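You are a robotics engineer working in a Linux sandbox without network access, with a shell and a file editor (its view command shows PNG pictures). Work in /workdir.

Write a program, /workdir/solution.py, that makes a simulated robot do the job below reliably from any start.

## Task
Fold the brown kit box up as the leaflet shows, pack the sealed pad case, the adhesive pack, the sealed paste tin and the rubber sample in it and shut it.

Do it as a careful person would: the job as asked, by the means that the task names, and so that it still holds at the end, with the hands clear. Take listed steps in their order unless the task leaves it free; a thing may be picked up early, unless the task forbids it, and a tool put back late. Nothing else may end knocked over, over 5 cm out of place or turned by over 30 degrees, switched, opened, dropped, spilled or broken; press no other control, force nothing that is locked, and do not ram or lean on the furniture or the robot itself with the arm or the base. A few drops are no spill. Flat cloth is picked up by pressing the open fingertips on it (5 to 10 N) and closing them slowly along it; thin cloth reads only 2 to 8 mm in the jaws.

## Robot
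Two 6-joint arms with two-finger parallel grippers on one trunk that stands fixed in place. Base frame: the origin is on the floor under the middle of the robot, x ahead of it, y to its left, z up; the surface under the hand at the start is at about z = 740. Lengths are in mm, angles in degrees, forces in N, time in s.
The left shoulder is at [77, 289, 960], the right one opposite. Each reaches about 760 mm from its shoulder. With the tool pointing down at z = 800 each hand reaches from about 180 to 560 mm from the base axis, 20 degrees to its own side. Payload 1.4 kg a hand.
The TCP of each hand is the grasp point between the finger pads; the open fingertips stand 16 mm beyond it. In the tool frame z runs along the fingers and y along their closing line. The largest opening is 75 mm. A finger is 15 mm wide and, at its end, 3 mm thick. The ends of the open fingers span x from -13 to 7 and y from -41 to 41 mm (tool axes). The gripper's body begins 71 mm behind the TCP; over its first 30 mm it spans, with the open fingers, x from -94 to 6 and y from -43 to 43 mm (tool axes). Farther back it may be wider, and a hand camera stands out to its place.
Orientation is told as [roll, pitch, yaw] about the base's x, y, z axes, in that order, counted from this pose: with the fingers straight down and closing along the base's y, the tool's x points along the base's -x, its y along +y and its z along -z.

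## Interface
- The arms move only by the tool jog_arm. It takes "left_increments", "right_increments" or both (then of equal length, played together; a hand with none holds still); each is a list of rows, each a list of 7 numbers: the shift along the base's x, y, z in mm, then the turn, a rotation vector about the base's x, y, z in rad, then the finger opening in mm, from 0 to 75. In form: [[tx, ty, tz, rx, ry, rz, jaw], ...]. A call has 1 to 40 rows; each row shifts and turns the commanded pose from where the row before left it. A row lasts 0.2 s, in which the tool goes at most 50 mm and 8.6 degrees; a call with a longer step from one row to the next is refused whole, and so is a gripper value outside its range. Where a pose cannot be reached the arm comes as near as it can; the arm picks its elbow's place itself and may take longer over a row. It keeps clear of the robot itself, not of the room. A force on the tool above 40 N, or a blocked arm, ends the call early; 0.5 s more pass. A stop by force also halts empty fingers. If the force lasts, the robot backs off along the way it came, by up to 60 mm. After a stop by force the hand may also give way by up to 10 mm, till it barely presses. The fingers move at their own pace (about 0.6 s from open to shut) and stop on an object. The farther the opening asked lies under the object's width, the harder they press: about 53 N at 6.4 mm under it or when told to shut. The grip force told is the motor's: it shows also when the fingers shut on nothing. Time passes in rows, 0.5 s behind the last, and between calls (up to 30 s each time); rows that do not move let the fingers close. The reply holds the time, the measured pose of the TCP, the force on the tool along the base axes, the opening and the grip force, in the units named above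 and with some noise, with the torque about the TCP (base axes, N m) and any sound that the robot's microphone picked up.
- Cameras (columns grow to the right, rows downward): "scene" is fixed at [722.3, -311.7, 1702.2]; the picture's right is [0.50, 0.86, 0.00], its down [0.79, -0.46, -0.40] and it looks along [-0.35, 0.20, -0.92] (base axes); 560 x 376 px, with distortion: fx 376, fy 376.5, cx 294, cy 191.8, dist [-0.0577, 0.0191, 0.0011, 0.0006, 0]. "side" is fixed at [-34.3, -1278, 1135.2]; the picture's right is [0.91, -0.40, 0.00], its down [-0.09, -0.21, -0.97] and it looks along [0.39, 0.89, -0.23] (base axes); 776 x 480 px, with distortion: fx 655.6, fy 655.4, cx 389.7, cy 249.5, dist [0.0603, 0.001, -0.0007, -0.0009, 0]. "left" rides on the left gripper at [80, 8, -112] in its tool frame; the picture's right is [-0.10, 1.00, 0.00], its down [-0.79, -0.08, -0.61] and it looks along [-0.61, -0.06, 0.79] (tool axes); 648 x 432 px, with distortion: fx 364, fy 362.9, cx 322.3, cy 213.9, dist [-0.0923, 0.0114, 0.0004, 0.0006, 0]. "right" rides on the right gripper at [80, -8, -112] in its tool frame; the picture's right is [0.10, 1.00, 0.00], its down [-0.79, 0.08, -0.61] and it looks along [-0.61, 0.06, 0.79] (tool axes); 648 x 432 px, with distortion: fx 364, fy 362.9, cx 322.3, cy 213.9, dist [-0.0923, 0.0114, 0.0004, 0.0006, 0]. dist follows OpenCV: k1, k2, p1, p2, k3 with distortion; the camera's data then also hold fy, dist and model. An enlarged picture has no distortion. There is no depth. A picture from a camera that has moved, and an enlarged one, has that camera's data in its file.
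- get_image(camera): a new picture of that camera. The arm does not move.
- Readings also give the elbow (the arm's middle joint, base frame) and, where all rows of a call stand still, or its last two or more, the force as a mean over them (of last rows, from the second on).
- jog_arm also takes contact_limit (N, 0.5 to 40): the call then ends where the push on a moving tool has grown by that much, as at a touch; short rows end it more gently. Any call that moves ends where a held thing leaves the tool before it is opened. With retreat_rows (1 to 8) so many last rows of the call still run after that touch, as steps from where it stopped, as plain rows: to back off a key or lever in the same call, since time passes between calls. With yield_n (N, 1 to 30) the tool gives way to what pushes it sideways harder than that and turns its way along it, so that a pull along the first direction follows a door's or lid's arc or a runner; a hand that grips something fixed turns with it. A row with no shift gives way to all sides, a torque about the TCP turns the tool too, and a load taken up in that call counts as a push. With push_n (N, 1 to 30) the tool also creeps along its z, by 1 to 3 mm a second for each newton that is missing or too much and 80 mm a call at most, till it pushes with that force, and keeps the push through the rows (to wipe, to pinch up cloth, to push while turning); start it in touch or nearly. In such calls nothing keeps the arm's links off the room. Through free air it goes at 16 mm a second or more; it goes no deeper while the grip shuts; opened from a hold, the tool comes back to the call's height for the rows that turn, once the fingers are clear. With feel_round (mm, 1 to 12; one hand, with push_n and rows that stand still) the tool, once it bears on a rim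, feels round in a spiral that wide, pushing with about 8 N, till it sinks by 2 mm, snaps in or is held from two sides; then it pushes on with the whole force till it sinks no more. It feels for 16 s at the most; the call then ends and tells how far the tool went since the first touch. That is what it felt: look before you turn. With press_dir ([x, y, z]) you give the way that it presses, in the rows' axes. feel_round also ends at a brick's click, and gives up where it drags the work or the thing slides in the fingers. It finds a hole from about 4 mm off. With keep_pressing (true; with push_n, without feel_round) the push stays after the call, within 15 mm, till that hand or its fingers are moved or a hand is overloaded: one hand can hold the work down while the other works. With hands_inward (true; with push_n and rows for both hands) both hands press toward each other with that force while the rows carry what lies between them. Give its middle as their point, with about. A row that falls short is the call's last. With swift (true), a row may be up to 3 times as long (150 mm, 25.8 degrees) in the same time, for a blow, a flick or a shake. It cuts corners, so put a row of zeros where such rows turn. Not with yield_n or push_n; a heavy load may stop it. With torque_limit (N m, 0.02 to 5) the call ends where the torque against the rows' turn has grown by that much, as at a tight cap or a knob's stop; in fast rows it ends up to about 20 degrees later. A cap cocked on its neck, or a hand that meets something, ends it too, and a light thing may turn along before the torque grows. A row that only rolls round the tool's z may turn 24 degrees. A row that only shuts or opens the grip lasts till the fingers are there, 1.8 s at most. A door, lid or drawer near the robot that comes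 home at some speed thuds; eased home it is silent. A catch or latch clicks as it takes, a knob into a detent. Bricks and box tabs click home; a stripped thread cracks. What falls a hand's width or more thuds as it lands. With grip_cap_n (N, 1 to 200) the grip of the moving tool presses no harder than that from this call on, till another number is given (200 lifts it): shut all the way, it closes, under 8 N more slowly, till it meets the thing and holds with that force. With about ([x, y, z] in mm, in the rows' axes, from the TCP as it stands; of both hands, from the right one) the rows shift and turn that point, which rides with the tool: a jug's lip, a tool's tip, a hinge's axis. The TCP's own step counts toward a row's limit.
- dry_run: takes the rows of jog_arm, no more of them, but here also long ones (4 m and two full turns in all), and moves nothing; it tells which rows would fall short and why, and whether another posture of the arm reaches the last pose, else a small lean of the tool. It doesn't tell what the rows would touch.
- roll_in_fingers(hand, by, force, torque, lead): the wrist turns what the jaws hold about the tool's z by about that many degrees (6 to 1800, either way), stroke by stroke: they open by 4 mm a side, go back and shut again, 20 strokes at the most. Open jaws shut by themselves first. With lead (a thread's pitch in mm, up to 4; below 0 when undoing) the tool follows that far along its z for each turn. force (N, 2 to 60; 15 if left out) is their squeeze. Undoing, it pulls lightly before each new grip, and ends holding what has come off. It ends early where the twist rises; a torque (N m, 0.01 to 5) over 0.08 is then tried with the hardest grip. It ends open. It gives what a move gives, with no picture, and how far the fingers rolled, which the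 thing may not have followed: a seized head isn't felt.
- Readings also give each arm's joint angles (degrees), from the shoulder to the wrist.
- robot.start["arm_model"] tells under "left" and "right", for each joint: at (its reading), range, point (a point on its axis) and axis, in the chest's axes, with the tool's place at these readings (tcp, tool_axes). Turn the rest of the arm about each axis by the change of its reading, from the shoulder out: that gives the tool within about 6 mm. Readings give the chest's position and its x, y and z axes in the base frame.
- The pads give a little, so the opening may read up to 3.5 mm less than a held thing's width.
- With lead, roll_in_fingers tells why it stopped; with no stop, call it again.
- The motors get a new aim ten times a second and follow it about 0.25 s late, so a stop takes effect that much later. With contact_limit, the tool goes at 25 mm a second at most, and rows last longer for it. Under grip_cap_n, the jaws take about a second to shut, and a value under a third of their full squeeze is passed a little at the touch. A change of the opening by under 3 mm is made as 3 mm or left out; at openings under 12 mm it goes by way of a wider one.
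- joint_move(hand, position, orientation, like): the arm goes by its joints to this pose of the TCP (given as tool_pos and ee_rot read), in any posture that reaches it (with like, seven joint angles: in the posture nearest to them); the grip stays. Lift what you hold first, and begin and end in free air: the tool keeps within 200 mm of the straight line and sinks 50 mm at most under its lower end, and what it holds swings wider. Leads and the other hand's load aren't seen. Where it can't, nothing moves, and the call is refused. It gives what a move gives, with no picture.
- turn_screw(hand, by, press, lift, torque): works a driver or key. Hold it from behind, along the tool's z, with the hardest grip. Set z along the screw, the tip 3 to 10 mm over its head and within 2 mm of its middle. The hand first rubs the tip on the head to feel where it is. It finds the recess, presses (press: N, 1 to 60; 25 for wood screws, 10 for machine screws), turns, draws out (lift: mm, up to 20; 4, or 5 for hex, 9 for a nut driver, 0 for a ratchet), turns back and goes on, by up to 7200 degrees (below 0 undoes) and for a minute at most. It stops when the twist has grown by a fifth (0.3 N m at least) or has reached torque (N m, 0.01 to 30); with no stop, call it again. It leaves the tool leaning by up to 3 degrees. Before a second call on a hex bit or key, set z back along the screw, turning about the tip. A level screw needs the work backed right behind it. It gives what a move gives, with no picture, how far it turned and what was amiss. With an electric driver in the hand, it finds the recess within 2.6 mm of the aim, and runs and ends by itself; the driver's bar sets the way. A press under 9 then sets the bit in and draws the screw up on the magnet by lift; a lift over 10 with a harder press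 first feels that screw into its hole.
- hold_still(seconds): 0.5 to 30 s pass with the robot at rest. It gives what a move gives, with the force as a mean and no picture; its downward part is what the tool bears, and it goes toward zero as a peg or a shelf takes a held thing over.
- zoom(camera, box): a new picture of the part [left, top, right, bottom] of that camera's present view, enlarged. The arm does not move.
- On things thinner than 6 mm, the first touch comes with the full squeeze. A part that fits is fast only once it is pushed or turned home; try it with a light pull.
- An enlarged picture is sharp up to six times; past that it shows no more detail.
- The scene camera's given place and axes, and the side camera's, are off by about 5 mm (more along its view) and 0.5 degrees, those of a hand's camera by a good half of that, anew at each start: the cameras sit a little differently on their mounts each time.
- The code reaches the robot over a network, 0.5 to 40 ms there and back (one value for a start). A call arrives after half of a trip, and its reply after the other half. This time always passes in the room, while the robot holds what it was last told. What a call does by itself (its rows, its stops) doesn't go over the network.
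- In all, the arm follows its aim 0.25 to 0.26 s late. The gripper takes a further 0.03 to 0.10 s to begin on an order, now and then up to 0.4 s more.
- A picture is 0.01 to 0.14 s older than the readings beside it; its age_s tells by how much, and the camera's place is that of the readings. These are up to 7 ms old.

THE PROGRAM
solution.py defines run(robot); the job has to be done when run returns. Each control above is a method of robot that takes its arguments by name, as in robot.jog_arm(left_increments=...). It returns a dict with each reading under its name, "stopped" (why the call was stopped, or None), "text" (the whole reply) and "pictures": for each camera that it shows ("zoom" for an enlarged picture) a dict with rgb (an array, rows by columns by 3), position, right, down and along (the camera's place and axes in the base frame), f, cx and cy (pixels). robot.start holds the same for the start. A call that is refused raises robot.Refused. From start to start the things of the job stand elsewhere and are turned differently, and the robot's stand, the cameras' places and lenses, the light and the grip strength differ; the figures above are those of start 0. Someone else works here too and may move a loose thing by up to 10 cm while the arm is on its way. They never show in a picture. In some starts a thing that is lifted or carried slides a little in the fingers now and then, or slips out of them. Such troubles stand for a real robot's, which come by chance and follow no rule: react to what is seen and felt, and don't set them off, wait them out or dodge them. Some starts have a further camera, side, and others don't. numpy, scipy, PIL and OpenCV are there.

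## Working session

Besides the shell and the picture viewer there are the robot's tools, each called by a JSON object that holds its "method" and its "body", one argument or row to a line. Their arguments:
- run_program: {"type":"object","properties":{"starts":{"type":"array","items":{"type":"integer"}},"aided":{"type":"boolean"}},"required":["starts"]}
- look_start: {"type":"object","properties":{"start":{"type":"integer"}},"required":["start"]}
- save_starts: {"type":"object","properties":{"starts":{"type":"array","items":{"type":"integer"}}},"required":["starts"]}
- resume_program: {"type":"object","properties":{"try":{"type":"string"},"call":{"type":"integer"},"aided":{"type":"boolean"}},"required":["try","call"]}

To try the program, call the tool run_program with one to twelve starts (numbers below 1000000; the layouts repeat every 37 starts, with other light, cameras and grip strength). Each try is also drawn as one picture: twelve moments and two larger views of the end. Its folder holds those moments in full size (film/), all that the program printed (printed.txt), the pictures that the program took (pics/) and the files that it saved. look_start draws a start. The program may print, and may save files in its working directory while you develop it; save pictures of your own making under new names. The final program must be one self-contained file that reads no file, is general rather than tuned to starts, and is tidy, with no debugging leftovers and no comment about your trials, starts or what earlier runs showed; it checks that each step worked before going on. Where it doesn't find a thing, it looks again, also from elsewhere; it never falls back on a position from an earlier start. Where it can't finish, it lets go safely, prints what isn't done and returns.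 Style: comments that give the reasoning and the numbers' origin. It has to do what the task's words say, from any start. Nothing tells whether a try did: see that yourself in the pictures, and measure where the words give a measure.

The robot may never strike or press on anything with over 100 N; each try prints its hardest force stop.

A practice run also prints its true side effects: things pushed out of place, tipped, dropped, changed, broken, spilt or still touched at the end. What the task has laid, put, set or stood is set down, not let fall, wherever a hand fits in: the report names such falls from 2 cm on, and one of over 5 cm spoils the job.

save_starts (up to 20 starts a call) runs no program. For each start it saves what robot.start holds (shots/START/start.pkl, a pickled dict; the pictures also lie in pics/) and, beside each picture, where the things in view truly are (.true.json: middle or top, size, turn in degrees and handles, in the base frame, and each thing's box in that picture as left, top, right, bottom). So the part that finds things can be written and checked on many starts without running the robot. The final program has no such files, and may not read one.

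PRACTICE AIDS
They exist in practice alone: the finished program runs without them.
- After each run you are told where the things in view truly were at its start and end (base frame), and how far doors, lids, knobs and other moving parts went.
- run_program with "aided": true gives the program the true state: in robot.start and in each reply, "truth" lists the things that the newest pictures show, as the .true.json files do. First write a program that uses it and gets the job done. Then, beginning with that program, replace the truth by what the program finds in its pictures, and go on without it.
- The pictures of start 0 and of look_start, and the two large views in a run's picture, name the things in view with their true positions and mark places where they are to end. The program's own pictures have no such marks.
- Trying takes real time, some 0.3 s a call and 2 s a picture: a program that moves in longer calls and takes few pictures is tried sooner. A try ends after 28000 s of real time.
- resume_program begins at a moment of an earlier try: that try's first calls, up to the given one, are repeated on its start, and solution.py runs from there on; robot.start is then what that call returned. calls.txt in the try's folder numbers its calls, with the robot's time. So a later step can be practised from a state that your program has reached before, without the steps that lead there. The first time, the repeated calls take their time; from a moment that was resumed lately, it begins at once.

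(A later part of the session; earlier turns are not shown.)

{"method": "run_program", "body": {
  "starts": [16,34,3],
  "aided": true
}}

```text
start 16: the program ran to its end; ended at 162 s after 111 calls; force stops 0; side effects: none; picture: runs/037_start16/film.png
truly, at the start (base frame, mm): brown kit box middle [397.0, -194.0, 741.0], turned 180.0 degrees; sealed pad case middle [445.0, 61.0, 749.0], turned 17.0 degrees; brown kit box inside top [397.0, -196.0, 743.0], turned 180.0 degrees; adhesive pack middle [576.0, 88.0, 750.0], turned 80.0 degrees; sealed paste tin middle [350.0, 85.0, 749.0], turned 73.0 degrees; rubber sample middle [282.0, 67.0, 749.0], turned 94.0 degrees; brown kit box right side middle [279.0, -194.0, 741.0], turned to 0.0 degrees (shut 90.0, open 0.0); brown kit box back wall middle [396.0, -308.0, 741.0], turned to -0.0 degrees (shut 90.0, open 0.0); brown kit box right back ear middle [278.0, -306.0, 741.0], turned to 0.0 degrees (shut 90.0, open 0.0); brown kit box front wall middle [397.0, -81.0, 741.0], turned to -0.0 degrees (shut 90.0, open 0.0); brown kit box right front ear middle [279.0, -81.0, 741.0], turned to -0.0 degrees (shut 90.0, open 0.0); brown kit box wall top middle [397.0, -51.0, 741.0], turned to -0.0 degrees (shut 90.0, open 0.0); brown kit box left side middle [515.0, -195.0, 741.0], turned to 0.0 degrees (shut 90.0, open 0.0); brown kit box inner wall middle [397.0, -22.0, 741.0], turned to -0.0 degrees (shut 90.0, open 0.0); brown kit box left back ear middle [514.0, -307.0, 741.0], turned to 0.0 degrees (shut 90.0, open 0.0); brown kit box left front ear middle [515.0, -82.0, 741.0], turned to -0.0 degrees (shut 90.0, open 0.0)
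truly, at the end (base frame, mm): brown kit box middle [395.0, -198.0, 742.0], turned -180.0 degrees; sealed pad case middle [445.0, 61.0, 749.0], turned 17.0 degrees; brown kit box inside top [395.0, -200.0, 743.0], turned -180.0 degrees; adhesive pack middle [576.0, 88.0, 750.0], turned 80.0 degrees; sealed paste tin middle [350.0, 85.0, 749.0], turned 73.0 degrees; rubber sample middle [282.0, 67.0, 749.0], turned 94.0 degrees; brown kit box left lid wing middle [504.0, -422.0, 743.0], turned to 4.4 degrees (shut 90.0, open 0.0); brown kit box lid middle [396.0, -419.0, 741.0], turned to 0.0 degrees (shut 90.0, open 0.0); brown kit box left back ear middle [513.0, -310.0, 746.0], turned to 0.0 degrees (shut 90.0, open 0.0); brown kit box lid flap middle [396.0, -523.0, 742.0], turned to 0.2 degrees (shut 90.0, open 0.0); brown kit box back wall middle [396.0, -311.0, 742.0], turned to -0.0 degrees (shut 90.0, open 0.0); ageing tube middle [465.0, -618.0, 803.0], turned -90.0 degrees; brown kit box right lid wing middle [289.0, -423.0, 745.0], turned to 10.2 degrees (shut 90.0, open 0.0); bored stopper middle [380.0, -618.0, 762.0], turned -90.0 degrees; brown kit box left side middle [513.0, -197.0, 746.0], turned to 8.9 degrees (shut 90.0, open 0.0); blue lab shirt middle [668.0, -621.0, 786.0], its own corners (two of the hem, then the upper outer ends) [[767.0, -664.0, 742.0], [735.0, -646.0, 741.0], [765.0, -582.0, 771.0], [764.0, -596.0, 744.0]], the middle of its top edge [610.0, -600.0, 819.0], 13% lying open
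truly, parts that move: brown kit box right side turns from 90 (shut) to 0 (open) degrees: 0 at the start, 0 to 3.1 on the way, 3.1 at the end; brown kit box back wall turns from 90 (shut) to 0 (open) degrees: -0 at the start, -0.1 to 0.1 on the way, -0 at the end; brown kit box right back ear turns from 90 (shut) to 0 (open) degrees: 0 at the start, 0 to 0.1 on the way, 0 at the end; brown kit box front wall turns from 90 (shut) to 0 (open) degrees: -0 at the start, -0.2 to 0.1 on the way, -0.1 at the end; brown kit box right front ear turns from 90 (shut) to 0 (open) degrees: -0 at the start, -0 to 0.1 on the way, 0.1 at the end; brown kit box wall top turns from 90 (shut) to 0 (open) degrees: -0 at the start, -0 to 5.2 on the way, 4.5 at the end; brown kit box left side turns from 90 (shut) to 0 (open) degrees: 0 at the start, 0 to 8.9 on the way, 8.9 at the end; brown kit box inner wall turns from 90 (shut) to 0 (open) degrees: -0 at the start, -1.2 to 1.2 on the way, 1.2 at the end
cal res 0.9 [ 397.7 -192.     0.2]
CK cal 26
near (0, 1, 15, 30) r-1.9 F20 | r-2.1 F19 gap69/70 g9 | r29 F18 gap49 g0 a0/43 set 0 [-2.5  0.7  0.2]
near (0, 1, 28, 30) r-2.7 F18 | r-2.4 F18 gap67/70 g10 | r29 F17 gap50 g0 a3/43 set 3 [-0.4 -0.   0. ]
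far (0, -1, 0, 30) r-2.4 F16 | r-2.3 F16 gap69/70 g11 | r29 F9 gap50 g0 a9/43 set 9 [0.4 0.4 0.2]
inner (0, 1, 0, 30) r-2.1 F16 | r-2.1 F16 gap71/70 g10 | r29 F8 gap56 g0 a3/45 set 3 [ 0.2 -0.4 -0.3]
inner (0, 1, 0, 30) r-1.6 F13 | r-1.2 F14 gap60/70 g10 | r29 F7 gap30 g0 a6/45 set 6 [ 0.2 -3.4  0.2]
nw (0, -1, 0, 30) r-1.6 F18 | r-1.5 F17 gap69/70 g9 | r29 F15 gap54 g0 a10/51 set 10 [-0.8 -0.2  0.2]
fw (0, 1, 0, 30) r-2.2 F17 | r-2.5 F17 gap66/70 g14 | r28 F9 gap46 g0 a4/51 set 4 [ 1.6 -0.7  0.2]
real 112.77742314338684

start 34: the program ran to its end; ended at 152 s after 96 calls; force stops 0; side effects: none; picture: runs/037_start34/film.png
truly, at the start (base frame, mm): brown kit box middle [414.0, -182.0, 741.0], turned 180.0 degrees; sealed pad case middle [451.0, 66.0, 749.0], turned -91.0 degrees; brown kit box inside top [414.0, -183.0, 743.0], turned 180.0 degrees; adhesive pack middle [369.0, 106.0, 750.0], turned 78.0 degrees; sealed paste tin middle [290.0, 124.0, 749.0], turned -57.0 degrees; rubber sample middle [479.0, 168.0, 749.0], turned 69.0 degrees; brown kit box right front ear middle [296.0, -69.0, 741.0], turned to -0.0 degrees (shut 90.0, open 0.0); brown kit box right side middle [296.0, -182.0, 741.0], turned to 0.0 degrees (shut 90.0, open 0.0); brown kit box front wall middle [414.0, -68.0, 741.0], turned to -0.0 degrees (shut 90.0, open 0.0); brown kit box wall top middle [414.0, -38.0, 741.0], turned to -0.0 degrees (shut 90.0, open 0.0); brown kit box inner wall middle [414.0, -9.0, 741.0], turned to -0.0 degrees (shut 90.0, open 0.0); brown kit box right back ear middle [296.0, -294.0, 741.0], turned to 0.0 degrees (shut 90.0, open 0.0); brown kit box left front ear middle [532.0, -69.0, 741.0], turned to -0.0 degrees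 (shut 90.0, open 0.0); brown kit box back wall middle [414.0, -295.0, 741.0], turned to -0.0 degrees (shut 90.0, open 0.0); brown kit box left side middle [532.0, -182.0, 741.0], turned to 0.0 degrees (shut 90.0, open 0.0); brown kit box left back ear middle [532.0, -294.0, 741.0], turned to 0.0 degrees (shut 90.0, open 0.0)
truly, at the end (base frame, mm): brown kit box middle [419.0, -181.0, 742.0], turned 179.0 degrees; sealed pad case middle [451.0, 66.0, 749.0], turned -91.0 degrees; brown kit box inside top [419.0, -183.0, 743.0], turned 179.0 degrees; adhesive pack middle [369.0, 106.0, 750.0], turned 78.0 degrees; sealed paste tin middle [290.0, 124.0, 749.0], turned -57.0 degrees; rubber sample middle [479.0, 168.0, 749.0], turned 69.0 degrees; brown kit box left lid wing middle [523.0, -408.0, 745.0], turned to 9.3 degrees (shut 90.0, open 0.0); brown kit box lid middle [416.0, -403.0, 741.0], turned to 0.0 degrees (shut 90.0, open 0.0); brown kit box left back ear middle [535.0, -296.0, 746.0], turned to 0.0 degrees (shut 90.0, open 0.0); brown kit box lid flap middle [414.0, -506.0, 742.0], turned to 0.2 degrees (shut 90.0, open 0.0); ageing tube middle [465.0, -568.0, 803.0], turned -90.0 degrees; brown kit box back wall middle [418.0, -295.0, 742.0], turned to -0.0 degrees (shut 90.0, open 0.0); bored stopper middle [380.0, -568.0, 762.0], turned -90.0 degrees; brown kit box right lid wing middle [309.0, -404.0, 747.0], turned to 15.0 degrees (shut 90.0, open 0.0); blue lab shirt middle [668.0, -571.0, 786.0], its own corners (two of the hem, then the upper outer ends) [[767.0, -614.0, 742.0], [735.0, -595.0, 741.0], [765.0, -531.0, 771.0], [764.0, -545.0, 744.0]], the middle of its top edge [610.0, -550.0, 819.0], 13% lying open; ageing tube middle [465.0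, -638.0, 803.0], turned -90.0 degrees
truly, parts that move: brown kit box right front ear turns from 90 (shut) to 0 (open) degrees: -0 at the start, -0 to -0 on the way, 0 at the end; brown kit box right side turns from 90 (shut) to 0 (open) degrees: 0 at the start, 0 to 12.9 on the way, 12.9 at the end; brown kit box front wall turns from 90 (shut) to 0 (open) degrees: -0 at the start, -0.1 to 0.2 on the way, -0 at the end; brown kit box wall top turns from 90 (shut) to 0 (open) degrees: -0 at the start, -0 to 8.3 on the way, 7.4 at the end; brown kit box inner wall turns from 90 (shut) to 0 (open) degrees: -0 at the start, -1.2 to 1.4 on the way, 1.4 at the end; brown kit box right back ear turns from 90 (shut) to 0 (open) degrees: 0 at the start, 0 to 0 on the way, 0 at the end; brown kit box left front ear turns from 90 (shut) to 0 (open) degrees: -0 at the start, -0 to 0.1 on the way, 0.1 at the end; brown kit box back wall turns from 90 (shut) to 0 (open) degrees: -0 at the start, -0.1 to 0.1 on the way, -0 at the end
cal res 0.8 [ 397.1 -181.4   -0.1]
CK cal 26
near (0, 1, 0, 30) r-2.2 F19 | r-2.0 F17 gap66/70 g9 | r30 F14 gap56 g0 a13/43 set 13 [ 1.6  0.2 -0.2]
far (0, -1, 0, 30) r-2.1 F16 | r-2.3 F16 gap70/70 g13 | r29 F10 gap49 g0 a10/43 set 10 [ 3.6  1.4 -0.3]
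inner (0, 1, 0, 30) r-1.9 F15 | r-2.0 F14 gap71/70 g11 | r28 F7 gap61 g0 a9/45 set 3 [ 0.2 -2.6  0. ]
inner (0, 1, 0, 30) r-2.4 F15 | r-2.5 F14 gap74/70 g9 | r27 F8 gap52 g0 a9/45 set 9 [ 0.6  1.6 -0.2]
nw (0, 1, 0, 30) r-1.6 F14 | r-1.1 F16 gap59/70 g6 | r29 F8 gap0 g9 a15/51 set 15 [-1.5  0.4 -0.5]
fw (0, 1, 0, 30) r-2.1 F16 | r-2.3 F16 gap70/70 g12 | r28 F8 gap56 g0 a9/51 set 9 [ 0.5 -0.5  0.1]
real 105.45517921447754

start 3: the program ran to its end; ended at 181 s after 119 calls; force stops 0; side effects: none; picture: runs/037_start3/film.png
truly, at the start (base frame, mm): brown kit box middle [410.0, -85.0, 741.0], turned 177.0 degrees; sealed pad case middle [373.0, 201.0, 749.0], turned -108.0 degrees; brown kit box inside top [410.0, -87.0, 743.0], turned 177.0 degrees; adhesive pack middle [505.0, 221.0, 750.0], turned -160.0 degrees; sealed paste tin middle [285.0, 125.0, 749.0], turned 11.0 degrees; rubber sample middle [611.0, 147.0, 749.0], turned 38.0 degrees; brown kit box right side middle [292.0, -78.0, 741.0], turned to 0.0 degrees (shut 90.0, open 0.0); brown kit box right back ear middle [286.0, -191.0, 741.0], turned to 0.0 degrees (shut 90.0, open 0.0); brown kit box right front ear middle [299.0, 34.0, 741.0], turned to -0.0 degrees (shut 90.0, open 0.0); brown kit box inner wall middle [420.0, 87.0, 741.0], turned to -0.0 degrees (shut 90.0, open 0.0); brown kit box back wall middle [403.0, -198.0, 741.0], turned to -0.0 degrees (shut 90.0, open 0.0); brown kit box wall top middle [418.0, 58.0, 741.0], turned to -0.0 degrees (shut 90.0, open 0.0); brown kit box front wall middle [417.0, 28.0, 741.0], turned to -0.0 degrees (shut 90.0, open 0.0); brown kit box right lid wing middle [289.0, -303.0, 741.0], turned to 0.0 degrees (shut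 90.0, open 0.0); brown kit box lid middle [397.0, -306.0, 741.0], turned to 0.0 degrees (shut 90.0, open 0.0); brown kit box left side middle [528.0, -92.0, 741.0], turned to 0.0 degrees (shut 90.0, open 0.0)
truly, at the end (base frame, mm): brown kit box middle [408.0, -91.0, 742.0], turned 177.0 degrees; sealed pad case middle [373.0, 201.0, 749.0], turned -108.0 degrees; brown kit box inside top [408.0, -93.0, 743.0], turned 177.0 degrees; adhesive pack middle [505.0, 221.0, 750.0], turned -160.0 degrees; sealed paste tin middle [285.0, 125.0, 749.0], turned 11.0 degrees; rubber sample middle [611.0, 147.0, 749.0], turned 38.0 degrees; brown kit box left lid wing middle [503.0, -321.0, 743.0], turned to 3.3 degrees (shut 90.0, open 0.0); brown kit box lid middle [396.0, -312.0, 741.0], turned to 0.0 degrees (shut 90.0, open 0.0); brown kit box left back ear middle [520.0, -210.0, 744.0], turned to 0.2 degrees (shut 90.0, open 0.0); brown kit box lid flap middle [390.0, -415.0, 742.0], turned to 0.3 degrees (shut 90.0, open 0.0); brown kit box back wall middle [402.0, -204.0, 742.0], turned to -0.0 degrees (shut 90.0, open 0.0); ageing tube middle [465.0, -518.0, 803.0], turned -90.0 degrees; bored stopper middle [380.0, -518.0, 762.0], turned -90.0 degrees; brown kit box right lid wing middle [289.0, -310.0, 746.0], turned to 13.5 degrees (shut 90.0, open 0.0); brown kit box left side middle [526.0, -97.0, 744.0], turned to 4.4 degrees (shut 90.0, open 0.0); blue lab shirt middle [668.0, -521.0, 786.0], its own corners (two of the hem, then the upper outer ends) [[767.0, -564.0, 742.0], [735.0, -546.0, 741.0], [765.0, -482.0, 771.0], [764.0, -496.0, 744.0]], the middle of its top edge [610.0, -500.0, 819.0], 13% lying open
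truly, parts that move: brown kit box right side turns from 90 (shut) to 0 (open) degrees: 0 at the start, 0 to 10.4 on the way, 10.4 at the end; brown kit box right back ear turns from 90 (shut) to 0 (open) degrees: 0 at the start, 0 to 0 on the way, 0 at the end; brown kit box right front ear turns from 90 (shut) to 0 (open) degrees: -0 at the start, -0 to -0 on the way, 0 at the end; brown kit box inner wall turns from 90 (shut) to 0 (open) degrees: -0 at the start, -0.9 to -0 on the way, -0.7 at the end; brown kit box back wall turns from 90 (shut) to 0 (open) degrees: -0 at the start, -0.1 to 0.2 on the way, -0 at the end; brown kit box wall top turns from 90 (shut) to 0 (open) degrees: -0 at the start, -0 to 1.2 on the way, 1.2 at the end; brown kit box front wall turns from 90 (shut) to 0 (open) degrees: -0 at the start, -0.1 to 0.3 on the way, -0 at the end; brown kit box right lid wing turns from 90 (shut) to 0 (open) degrees: 0 at the start, 0 to 13.5 on the way, 13.5 at the end
cal res 0.7 [403.3 -80.7  -2.7]
CK cal 26
near (0, 1, 0, 30) r-1.9 F19 | r-1.3 F18 gap60/70 g8 | r28 F11 gap0 g0 a10/43 set 10 [-1.   0.9 -0.4]
far (70, -1, 0, 30) r-2.5 F17 | r-2.1 F17 gap67/70 g10 | r28 F7 gap50 g0 a4/43 set 4 [-0.6  0.6  0.2]
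inner (-15, 1, -15, 24) r-2.3 F18 | r-2.2 F18 gap69/70 g9 | r24 F6 gap57 g0 a0/37 set 0 [ 0.  -2.6 -0.2]
inner (-15, 1, -15, 24) r-2.4 F17 | r-2.5 F17 gap69/70 g8 | r24 F9 gap52 g0 a0/37 set 0 [ 0.  -2.4  0.2]
nw (30, 1, 15, 30) r-1.8 F14 | r-1.4 F15 gap57/70 g7 | r31 F14 gap32 g0 a1/51 set 1 [-0.4  0.1 -0.2]
nw (30, 1, 15, 30) r-2.2 F16 | r-1.3 F14 gap57/70 g6 | r32 F13 gap37 g0 a14/52 set 14 [ 2.5 -1.   0.5]
fw (0, 1, 0, 30) r-2.4 F19 | r-2.2 F18 gap67/70 g9 | r28 F7 gap48 g0 a0/51 set 0 [ 0.6 -0.1  0.3]
fw (0, 1, 0, 30) r-2.3 F19 | r-1.9 F19 gap63/70 g9 | r27 F7 gap29 g0 a3/51 set 3 [-3.  -1.  -0.6]
real 132.8649184703827
```

```bash
cd /workdir; ls; wc -l src/* dev/*
```

```text
b2.sh
build.sh
dev
pics
runs
shots
solution.py
src
start0
  171 src/1_kin.py
   99 src/2_box.py
  141 src/3_plan.py
  171 src/4_ctl.py
  117 src/5_old.py
   70 src/6_job.py
   22 dev/cal1.py
   25 dev/cal2.py
   31 dev/cal3.py
   91 dev/ctl.py
   26 dev/dbg.py
   53 dev/dbg2.py
   27 dev/dry.py
   16 dev/e1.py
   20 dev/e10.py
   21 dev/e11.py
   24 dev/e12.py
   25 dev/e2.py
   28 dev/e3.py
    8 dev/e4.py
   22 dev/e5.py
   22 dev/e6.py
   19 dev/e7.py
   18 dev/e8.py
   23 dev/e9.py
   71 dev/est.py
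   14 dev/g1.py
   32 dev/g2.py
   25 dev/g3.py
   12 dev/g4.py
   14 dev/kin.py
   49 dev/lib0.py
   11 dev/mont.py
   12 dev/off.py
   14 dev/ortho.py
   11 dev/tl.py
   96 dev/vis.py
   22 dev/x1.py
   16 dev/x2.py
   17 dev/x3.py
   19 dev/x4.py
   20 dev/x5.py
 1745 total
```

```bash
cd /workdir; cat src/1_kin.py src/2_box.py
```

```text
"""Folds the kit box, packs the four things in it and shuts it.

Lengths are in mm, angles in degrees, forces in N, moments in N mm.
"""
from collections import namedtuple
from itertools import product

import cv2
import numpy as np
from scipy.optimize import least_squares
from scipy.spatial.transform import Rotation

HANDS = ('left', 'right')
SIDE = {'left': 1, 'right': -1}
OTHER = {'left': 'right', 'right': 'left'}
TABLE = 740.
EX, EY, UP = np.eye(3)


class Trouble(Exception):
    """A step that cannot be done or did not work."""


# ---------------------------------------------------------------- geometry

def sin(a):
    return np.sin(np.radians(a))


def cos(a):
    return np.cos(np.radians(a))


def atan(y, x):
    return np.degrees(np.arctan2(y, x))


def wrap(a):
    return (a + 180) % 360 - 180


def norm(v):
    return np.linalg.norm(v, axis=-1)


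def dot(a, b):
    return (a * b).sum(-1)


def cross(a, b):
    return a[..., [1, 2, 0]] * b[..., [2, 0, 1]] - a[..., [2, 0, 1]] * b[..., [1, 2, 0]]


def turn(vector):
    """Rotation matrix of a rotation vector given in degrees."""
    return Rotation.from_rotvec(vector, degrees=True).as_matrix()


def turn_of(R):
    return Rotation.from_matrix(R).as_rotvec(degrees=True)


DOWN = np.diag([-1., 1., -1.])    # tool axes at roll = pitch = yaw = 0


def tool(yaw, tilt=0., toward=0.):
    """Tool axes with the fingers leaning by `tilt` so that they point toward that azimuth."""
    return turn(tilt * np.array([sin(toward), -cos(toward), 0])) @ turn(yaw * UP) @ DOWN


# ---------------------------------------------------------------- the arms
# Link sizes follow from robot.start["arm_model"]. All poses below are those of the point
# between the fingertips, 16 mm beyond the TCP.

TIP = np.array([0, 0, 16.])
WRIST = np.array([-44, 0, -182.4])
UPPER, FORE, LINK, CRANK = 264., 252.2, 74., 13.77
Q_LOW = np.array([-148, -88, CRANK + 4, -88, -88, -118])
Q_HIGH = np.array([148, 118, 175, 88, 88, 118])


def shoulder(hand):
    return np.array([60, 300. * SIDE[hand], 960])


def ik(hand, p, R):
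    """Joint angles for poses, and how much reach is left."""
    w = p + R @ WRIST - shoulder(hand)
    az = atan(w[..., 1], w[..., 0])
    e = np.stack([cos(az), sin(az), 0 * az], -1)
    z = R[..., 2]
    pitch = atan(dot(z, e), z[..., 2]) % 360
    r, h = dot(w, e) - 20 - LINK * sin(pitch), w[..., 2] - LINK * cos(pitch)
    bend = np.degrees(np.arccos(np.clip((r * r + h * h - UPPER ** 2 - FORE ** 2) / (2 * UPPER * FORE), -1, 1)))
    j2 = atan(r, h) - atan(FORE * sin(bend), UPPER + FORE * cos(bend))
    j5 = np.degrees(np.arcsin(np.clip(dot(z, cross(UP, e)), -1, 1)))
    x0 = e * cos(pitch)[..., None] - UP * sin(pitch)[..., None]
    j6 = atan(dot(R[..., 0], cross(z, x0)), dot(R[..., 0], x0))
    q = np.stack([-SIDE[hand] * az, j2, bend + CRANK, pitch - j2 - bend - CRANK, j5, j6], -1)
    return q, UPPER + FORE - np.hypot(r, h)


def fk(hand, q):
    """Pose for joint angles, with a point on each joint's axis and that axis."""
    j1, j2, j3, j4, j5, j6 = np.moveaxis(np.asarray(q)[..., None], -2, 0)
    e = cos(j1) * EX - SIDE[hand] * sin(j1) * EY
    n = cross(UP, e)

    def along(a):
        return e * sin(a) + UP * cos(a)

    base = shoulder(hand) + 0 * e
    elbow = base + 20 * e + UPPER * along(j2)
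    fourth = elbow + FORE * along(j2 + j3 - CRANK)
    wrist = fourth + LINK * along(j2 + j3 + j4)
    z = along(j2 + j3 + j4) * cos(j5) + n * sin(j5)
    x0 = along(j2 + j3 + j4 + 90)
    x = x0 * cos(j6) + cross(z, x0) * sin(j6)
    R = np.stack([x, cross(z, x), z], -1)
    points = np.stack([base, base + 20 * e, elbow, fourth, wrist, wrist], -2)
    axes = np.stack([0 * e - SIDE[hand] * UP, n, n, n, -x0, z], -2)
    return wrist - R @ WRIST, R, points, axes


# The joints are springs with dry friction and some play (N m/rad and degrees, from comparing
# commands, readings and pictures).
STIFF = np.array([80, 80, 80, 10, 10, 10.])
DRAG_UP = np.array([.28, 1.3, .6, .7, .72, .58])
DRAG_DOWN = np.array([.3, 1.2, 1.2, .72, .72, .72])
LASH = np.array([.17, .09, .04, .07, .1, .12])
SAG = np.array([0, .04, .07, .1, .1, 0])        # degrees per N m of gravity
DROOP = np.array([0, 0, 0, .1, .1, .4])         # play that gravity takes up
MASS = np.array([0, 1.2, 1., .45, .4, .65])

# What differs from start to start, with its spread: the joints' zeros (6), the camera's place and
# turn on its mount (3 + 3), the arm's place and turn on the trunk (3 + 3).
CAL_SPREAD = np.r_[.6, .6, .6, 3.5, 3.5, 3.5, 3, 3, 3, .3, .3, .3, 14, 8, 8, .7, 1, .3]


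def sag(hand, q):
    """How far gravity bends the links past the motors' readings."""
    p, R, P, A = fk(hand, q)
    centres = np.concatenate([P[..., :1, :], (P[..., 1:4, :] + P[..., 2:5, :]) / 2,
                              (P[..., 4, :] + 20 * R[..., 2])[..., None, :], (p + R @ [-40, 0, -96])[..., None, :]], -2)
    outboard = np.triu(np.ones((6, 6))) * MASS
    lever = outboard @ centres - outboard.sum(1)[:, None] * P
    torque = 9.81e-3 * (lever[..., 0] * A[..., 1] - lever[..., 1] * A[..., 0])
    return SAG * torque + DROOP * np.tanh(torque / .05)


def play(lag):
    return -LASH * np.clip(lag / [.25, 1, .6, .6, .6, .5], -1, 1)


def true_pose(hand, q, cal):
    p, R = fk(hand, q + cal[:6])[:2]
    foot, B = shoulder(hand) - 40 * UP, turn(cal[15:])
    return foot + (p - foot) @ B.T + cal[12:15], B @ R


def link_angles(hand, p, R, cal):
    foot, B = shoulder(hand) - 40 * UP, turn(cal[15:])
    q, slack = ik(hand, foot + (p - cal[12:15] - foot) @ B, B.T @ R)
    return q - cal[:6], slack


def give(hand, q, wrench):
    """How far past q the joints must be aimed for the tip to exert this force and moment."""
    p, _, P, A = fk(hand, q)
    moment = cross(p[..., None, :] - P, wrench[..., None, :3]) + wrench[..., None, 3:]
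    return np.degrees(dot(A, moment) / 1000 / STIFF)


# ---------------------------------------------------------------- the box
# Box frame: origin on the table under the floor's middle, u across the blank (away from the robot),
# v along it toward the front wall. The outline was measured in pictures of the flat blank.

Panel = namedtuple('Panel', 'parent pivot axis outline')
CARD = 3.


def make_panels():
    def both(half):
        return half + [(-u, v) for u, v in half[::-1]]

    panels = {
        'floor': (None, (0, 0), (1, 0), both([(91.5, -86.5), (91.5, 86.5)])),
        'front': ('floor', (0, 86.5), (1, 0), both([(92.7, 86.5), (92.7, 139.5)])),
        'top': ('front', (0, 139.5), (1, 0), both([(88.9, 139.5), (88.5, 146.3)])),
        'inner': ('top', (0, 146.3), (1, 0),
                  both([(88.5, 146.3), (85.7, 196.7), (67.5, 196.7), (65.7, 199.5), (35, 199.5), (33.2, 196.7)])),
        'back': ('floor', (0, -86.5), (-1, 0), both([(91.7, -139.8), (91.7, -86.5)])),
        'lid': ('back', (0, -139.8), (-1, 0), both([(88, -302.8), (88, -139.8)])),
        'flap': ('lid', (0, -302.8), (-1, 0), both([(70.6, -347.8), (82.2, -302.8)])),
    }
    wall = [(91.5, -83.5), (144.3, -83.5), (144.3, 83.5), (91.5, 83.5)]
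    ear = [(94.8, 83.3), (142.5, 83.3), (142.5, 122.7), (132.4, 142.7), (94.8, 142.7)]
    wing = [(88, -296.3), (131.8, -279), (131.8, -195.5), (123.5, -178), (114.3, -163.5), (105, -154),
            (96, -147.5), (88, -146.5)]
    for name, s in (('near', -1), ('far', 1)):
        def mirrored(outline, t=1):
            return [(s * u, t * v) for u, v in outline][::s * t]

        panels[name] = ('floor', (s * 91.5, 0), (0, -s), mirrored(wall))
        panels[name + ' front ear'] = (name, (s * 118.6, 83.3), (1, 0), mirrored(ear))
        panels[name + ' back ear'] = (name, (s * 118.6, -83.3), (-1, 0), mirrored(ear, -1))
        panels[name + ' wing'] = ('lid', (s * 87, -237), (0, -s), mirrored(wing))
    return {name: Panel(parent, np.array([*pivot, CARD / 2]), np.array([*axis, 0.]), np.array(outline, float))
            for name, (parent, pivot, axis, outline) in panels.items()}


PANELS = make_panels()
HINGES = list(PANELS)[1:]
SLOTS = [np.array([(s * 32, 77.4), (s * 32, 82), (s * 68.7, 82), (s * 68.7, 77.4)][::s]) for s in (1, -1)]


def half_planes(outline):
    hull = cv2.convexHull(outline.astype(np.float32))[:, 0].astype(float)
    edge = np.roll(hull, -1, 0) - hull
    normal = np.c_[edge[:, 1], -edge[:, 0]] / norm(edge)[:, None]
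    return normal, dot(normal, hull)


BOUNDS = {name: half_planes(panel.outline) for name, panel in PANELS.items()}


class Box:
    """Where the box is (x, y, yaw) and how far each crease is folded."""

    def __init__(self, pose, angles=None):
        self.pose = np.array(pose, float)
        self.angles = dict.fromkeys(HINGES, 0.) | (angles or {})
        self.origin = np.array([*self.pose[:2], TABLE])
        self.axes = turn(self.pose[2] * UP)

    def point(self, *uvz):
        return self.origin + self.axes @ uvz

    def local(self, points):
        return (points - self.origin) @ self.axes

    def folded(self, angles):
        return Box(self.pose, self.angles | angles)

    def frames(self):
        """For each panel the turn and shift that take its points from the flat blank to the base frame."""
        frames = {'floor': (self.axes, self.origin)}
        for name in HINGES:
            parent, pivot, axis, _ = PANELS[name]
            Rp, tp = frames[parent]
            R = Rp @ turn(np.asarray(self.angles[name], float)[..., None] * axis)
            frames[name] = R, tp + Rp @ pivot - R @ pivot
        return frames

    def crease(self, name):
        """Middle of a crease, its axis, the way its panel points when flat, and the way at 90 degrees."""
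        parent, pivot, axis, _ = PANELS[name]
        R, t = self.frames()[parent]
        return t + R @ pivot, R @ axis, R @ cross(UP, axis), R @ UP

    def distances(self, points):
        """For each panel, how far the points (poses x points x 3) are from it, at least."""
        out = {}
        for name, (R, t) in self.frames().items():
            flat = (points - t[..., None, :]) @ R
            normal, offset = BOUNDS[name]
            beside = (flat[..., :2] @ normal.T - offset).max(-1)
            above = np.abs(flat[..., 2] - CARD / 2) - CARD / 2
            out[name] = np.hypot(np.maximum(beside, 0), np.maximum(above, 0))
        return out
```

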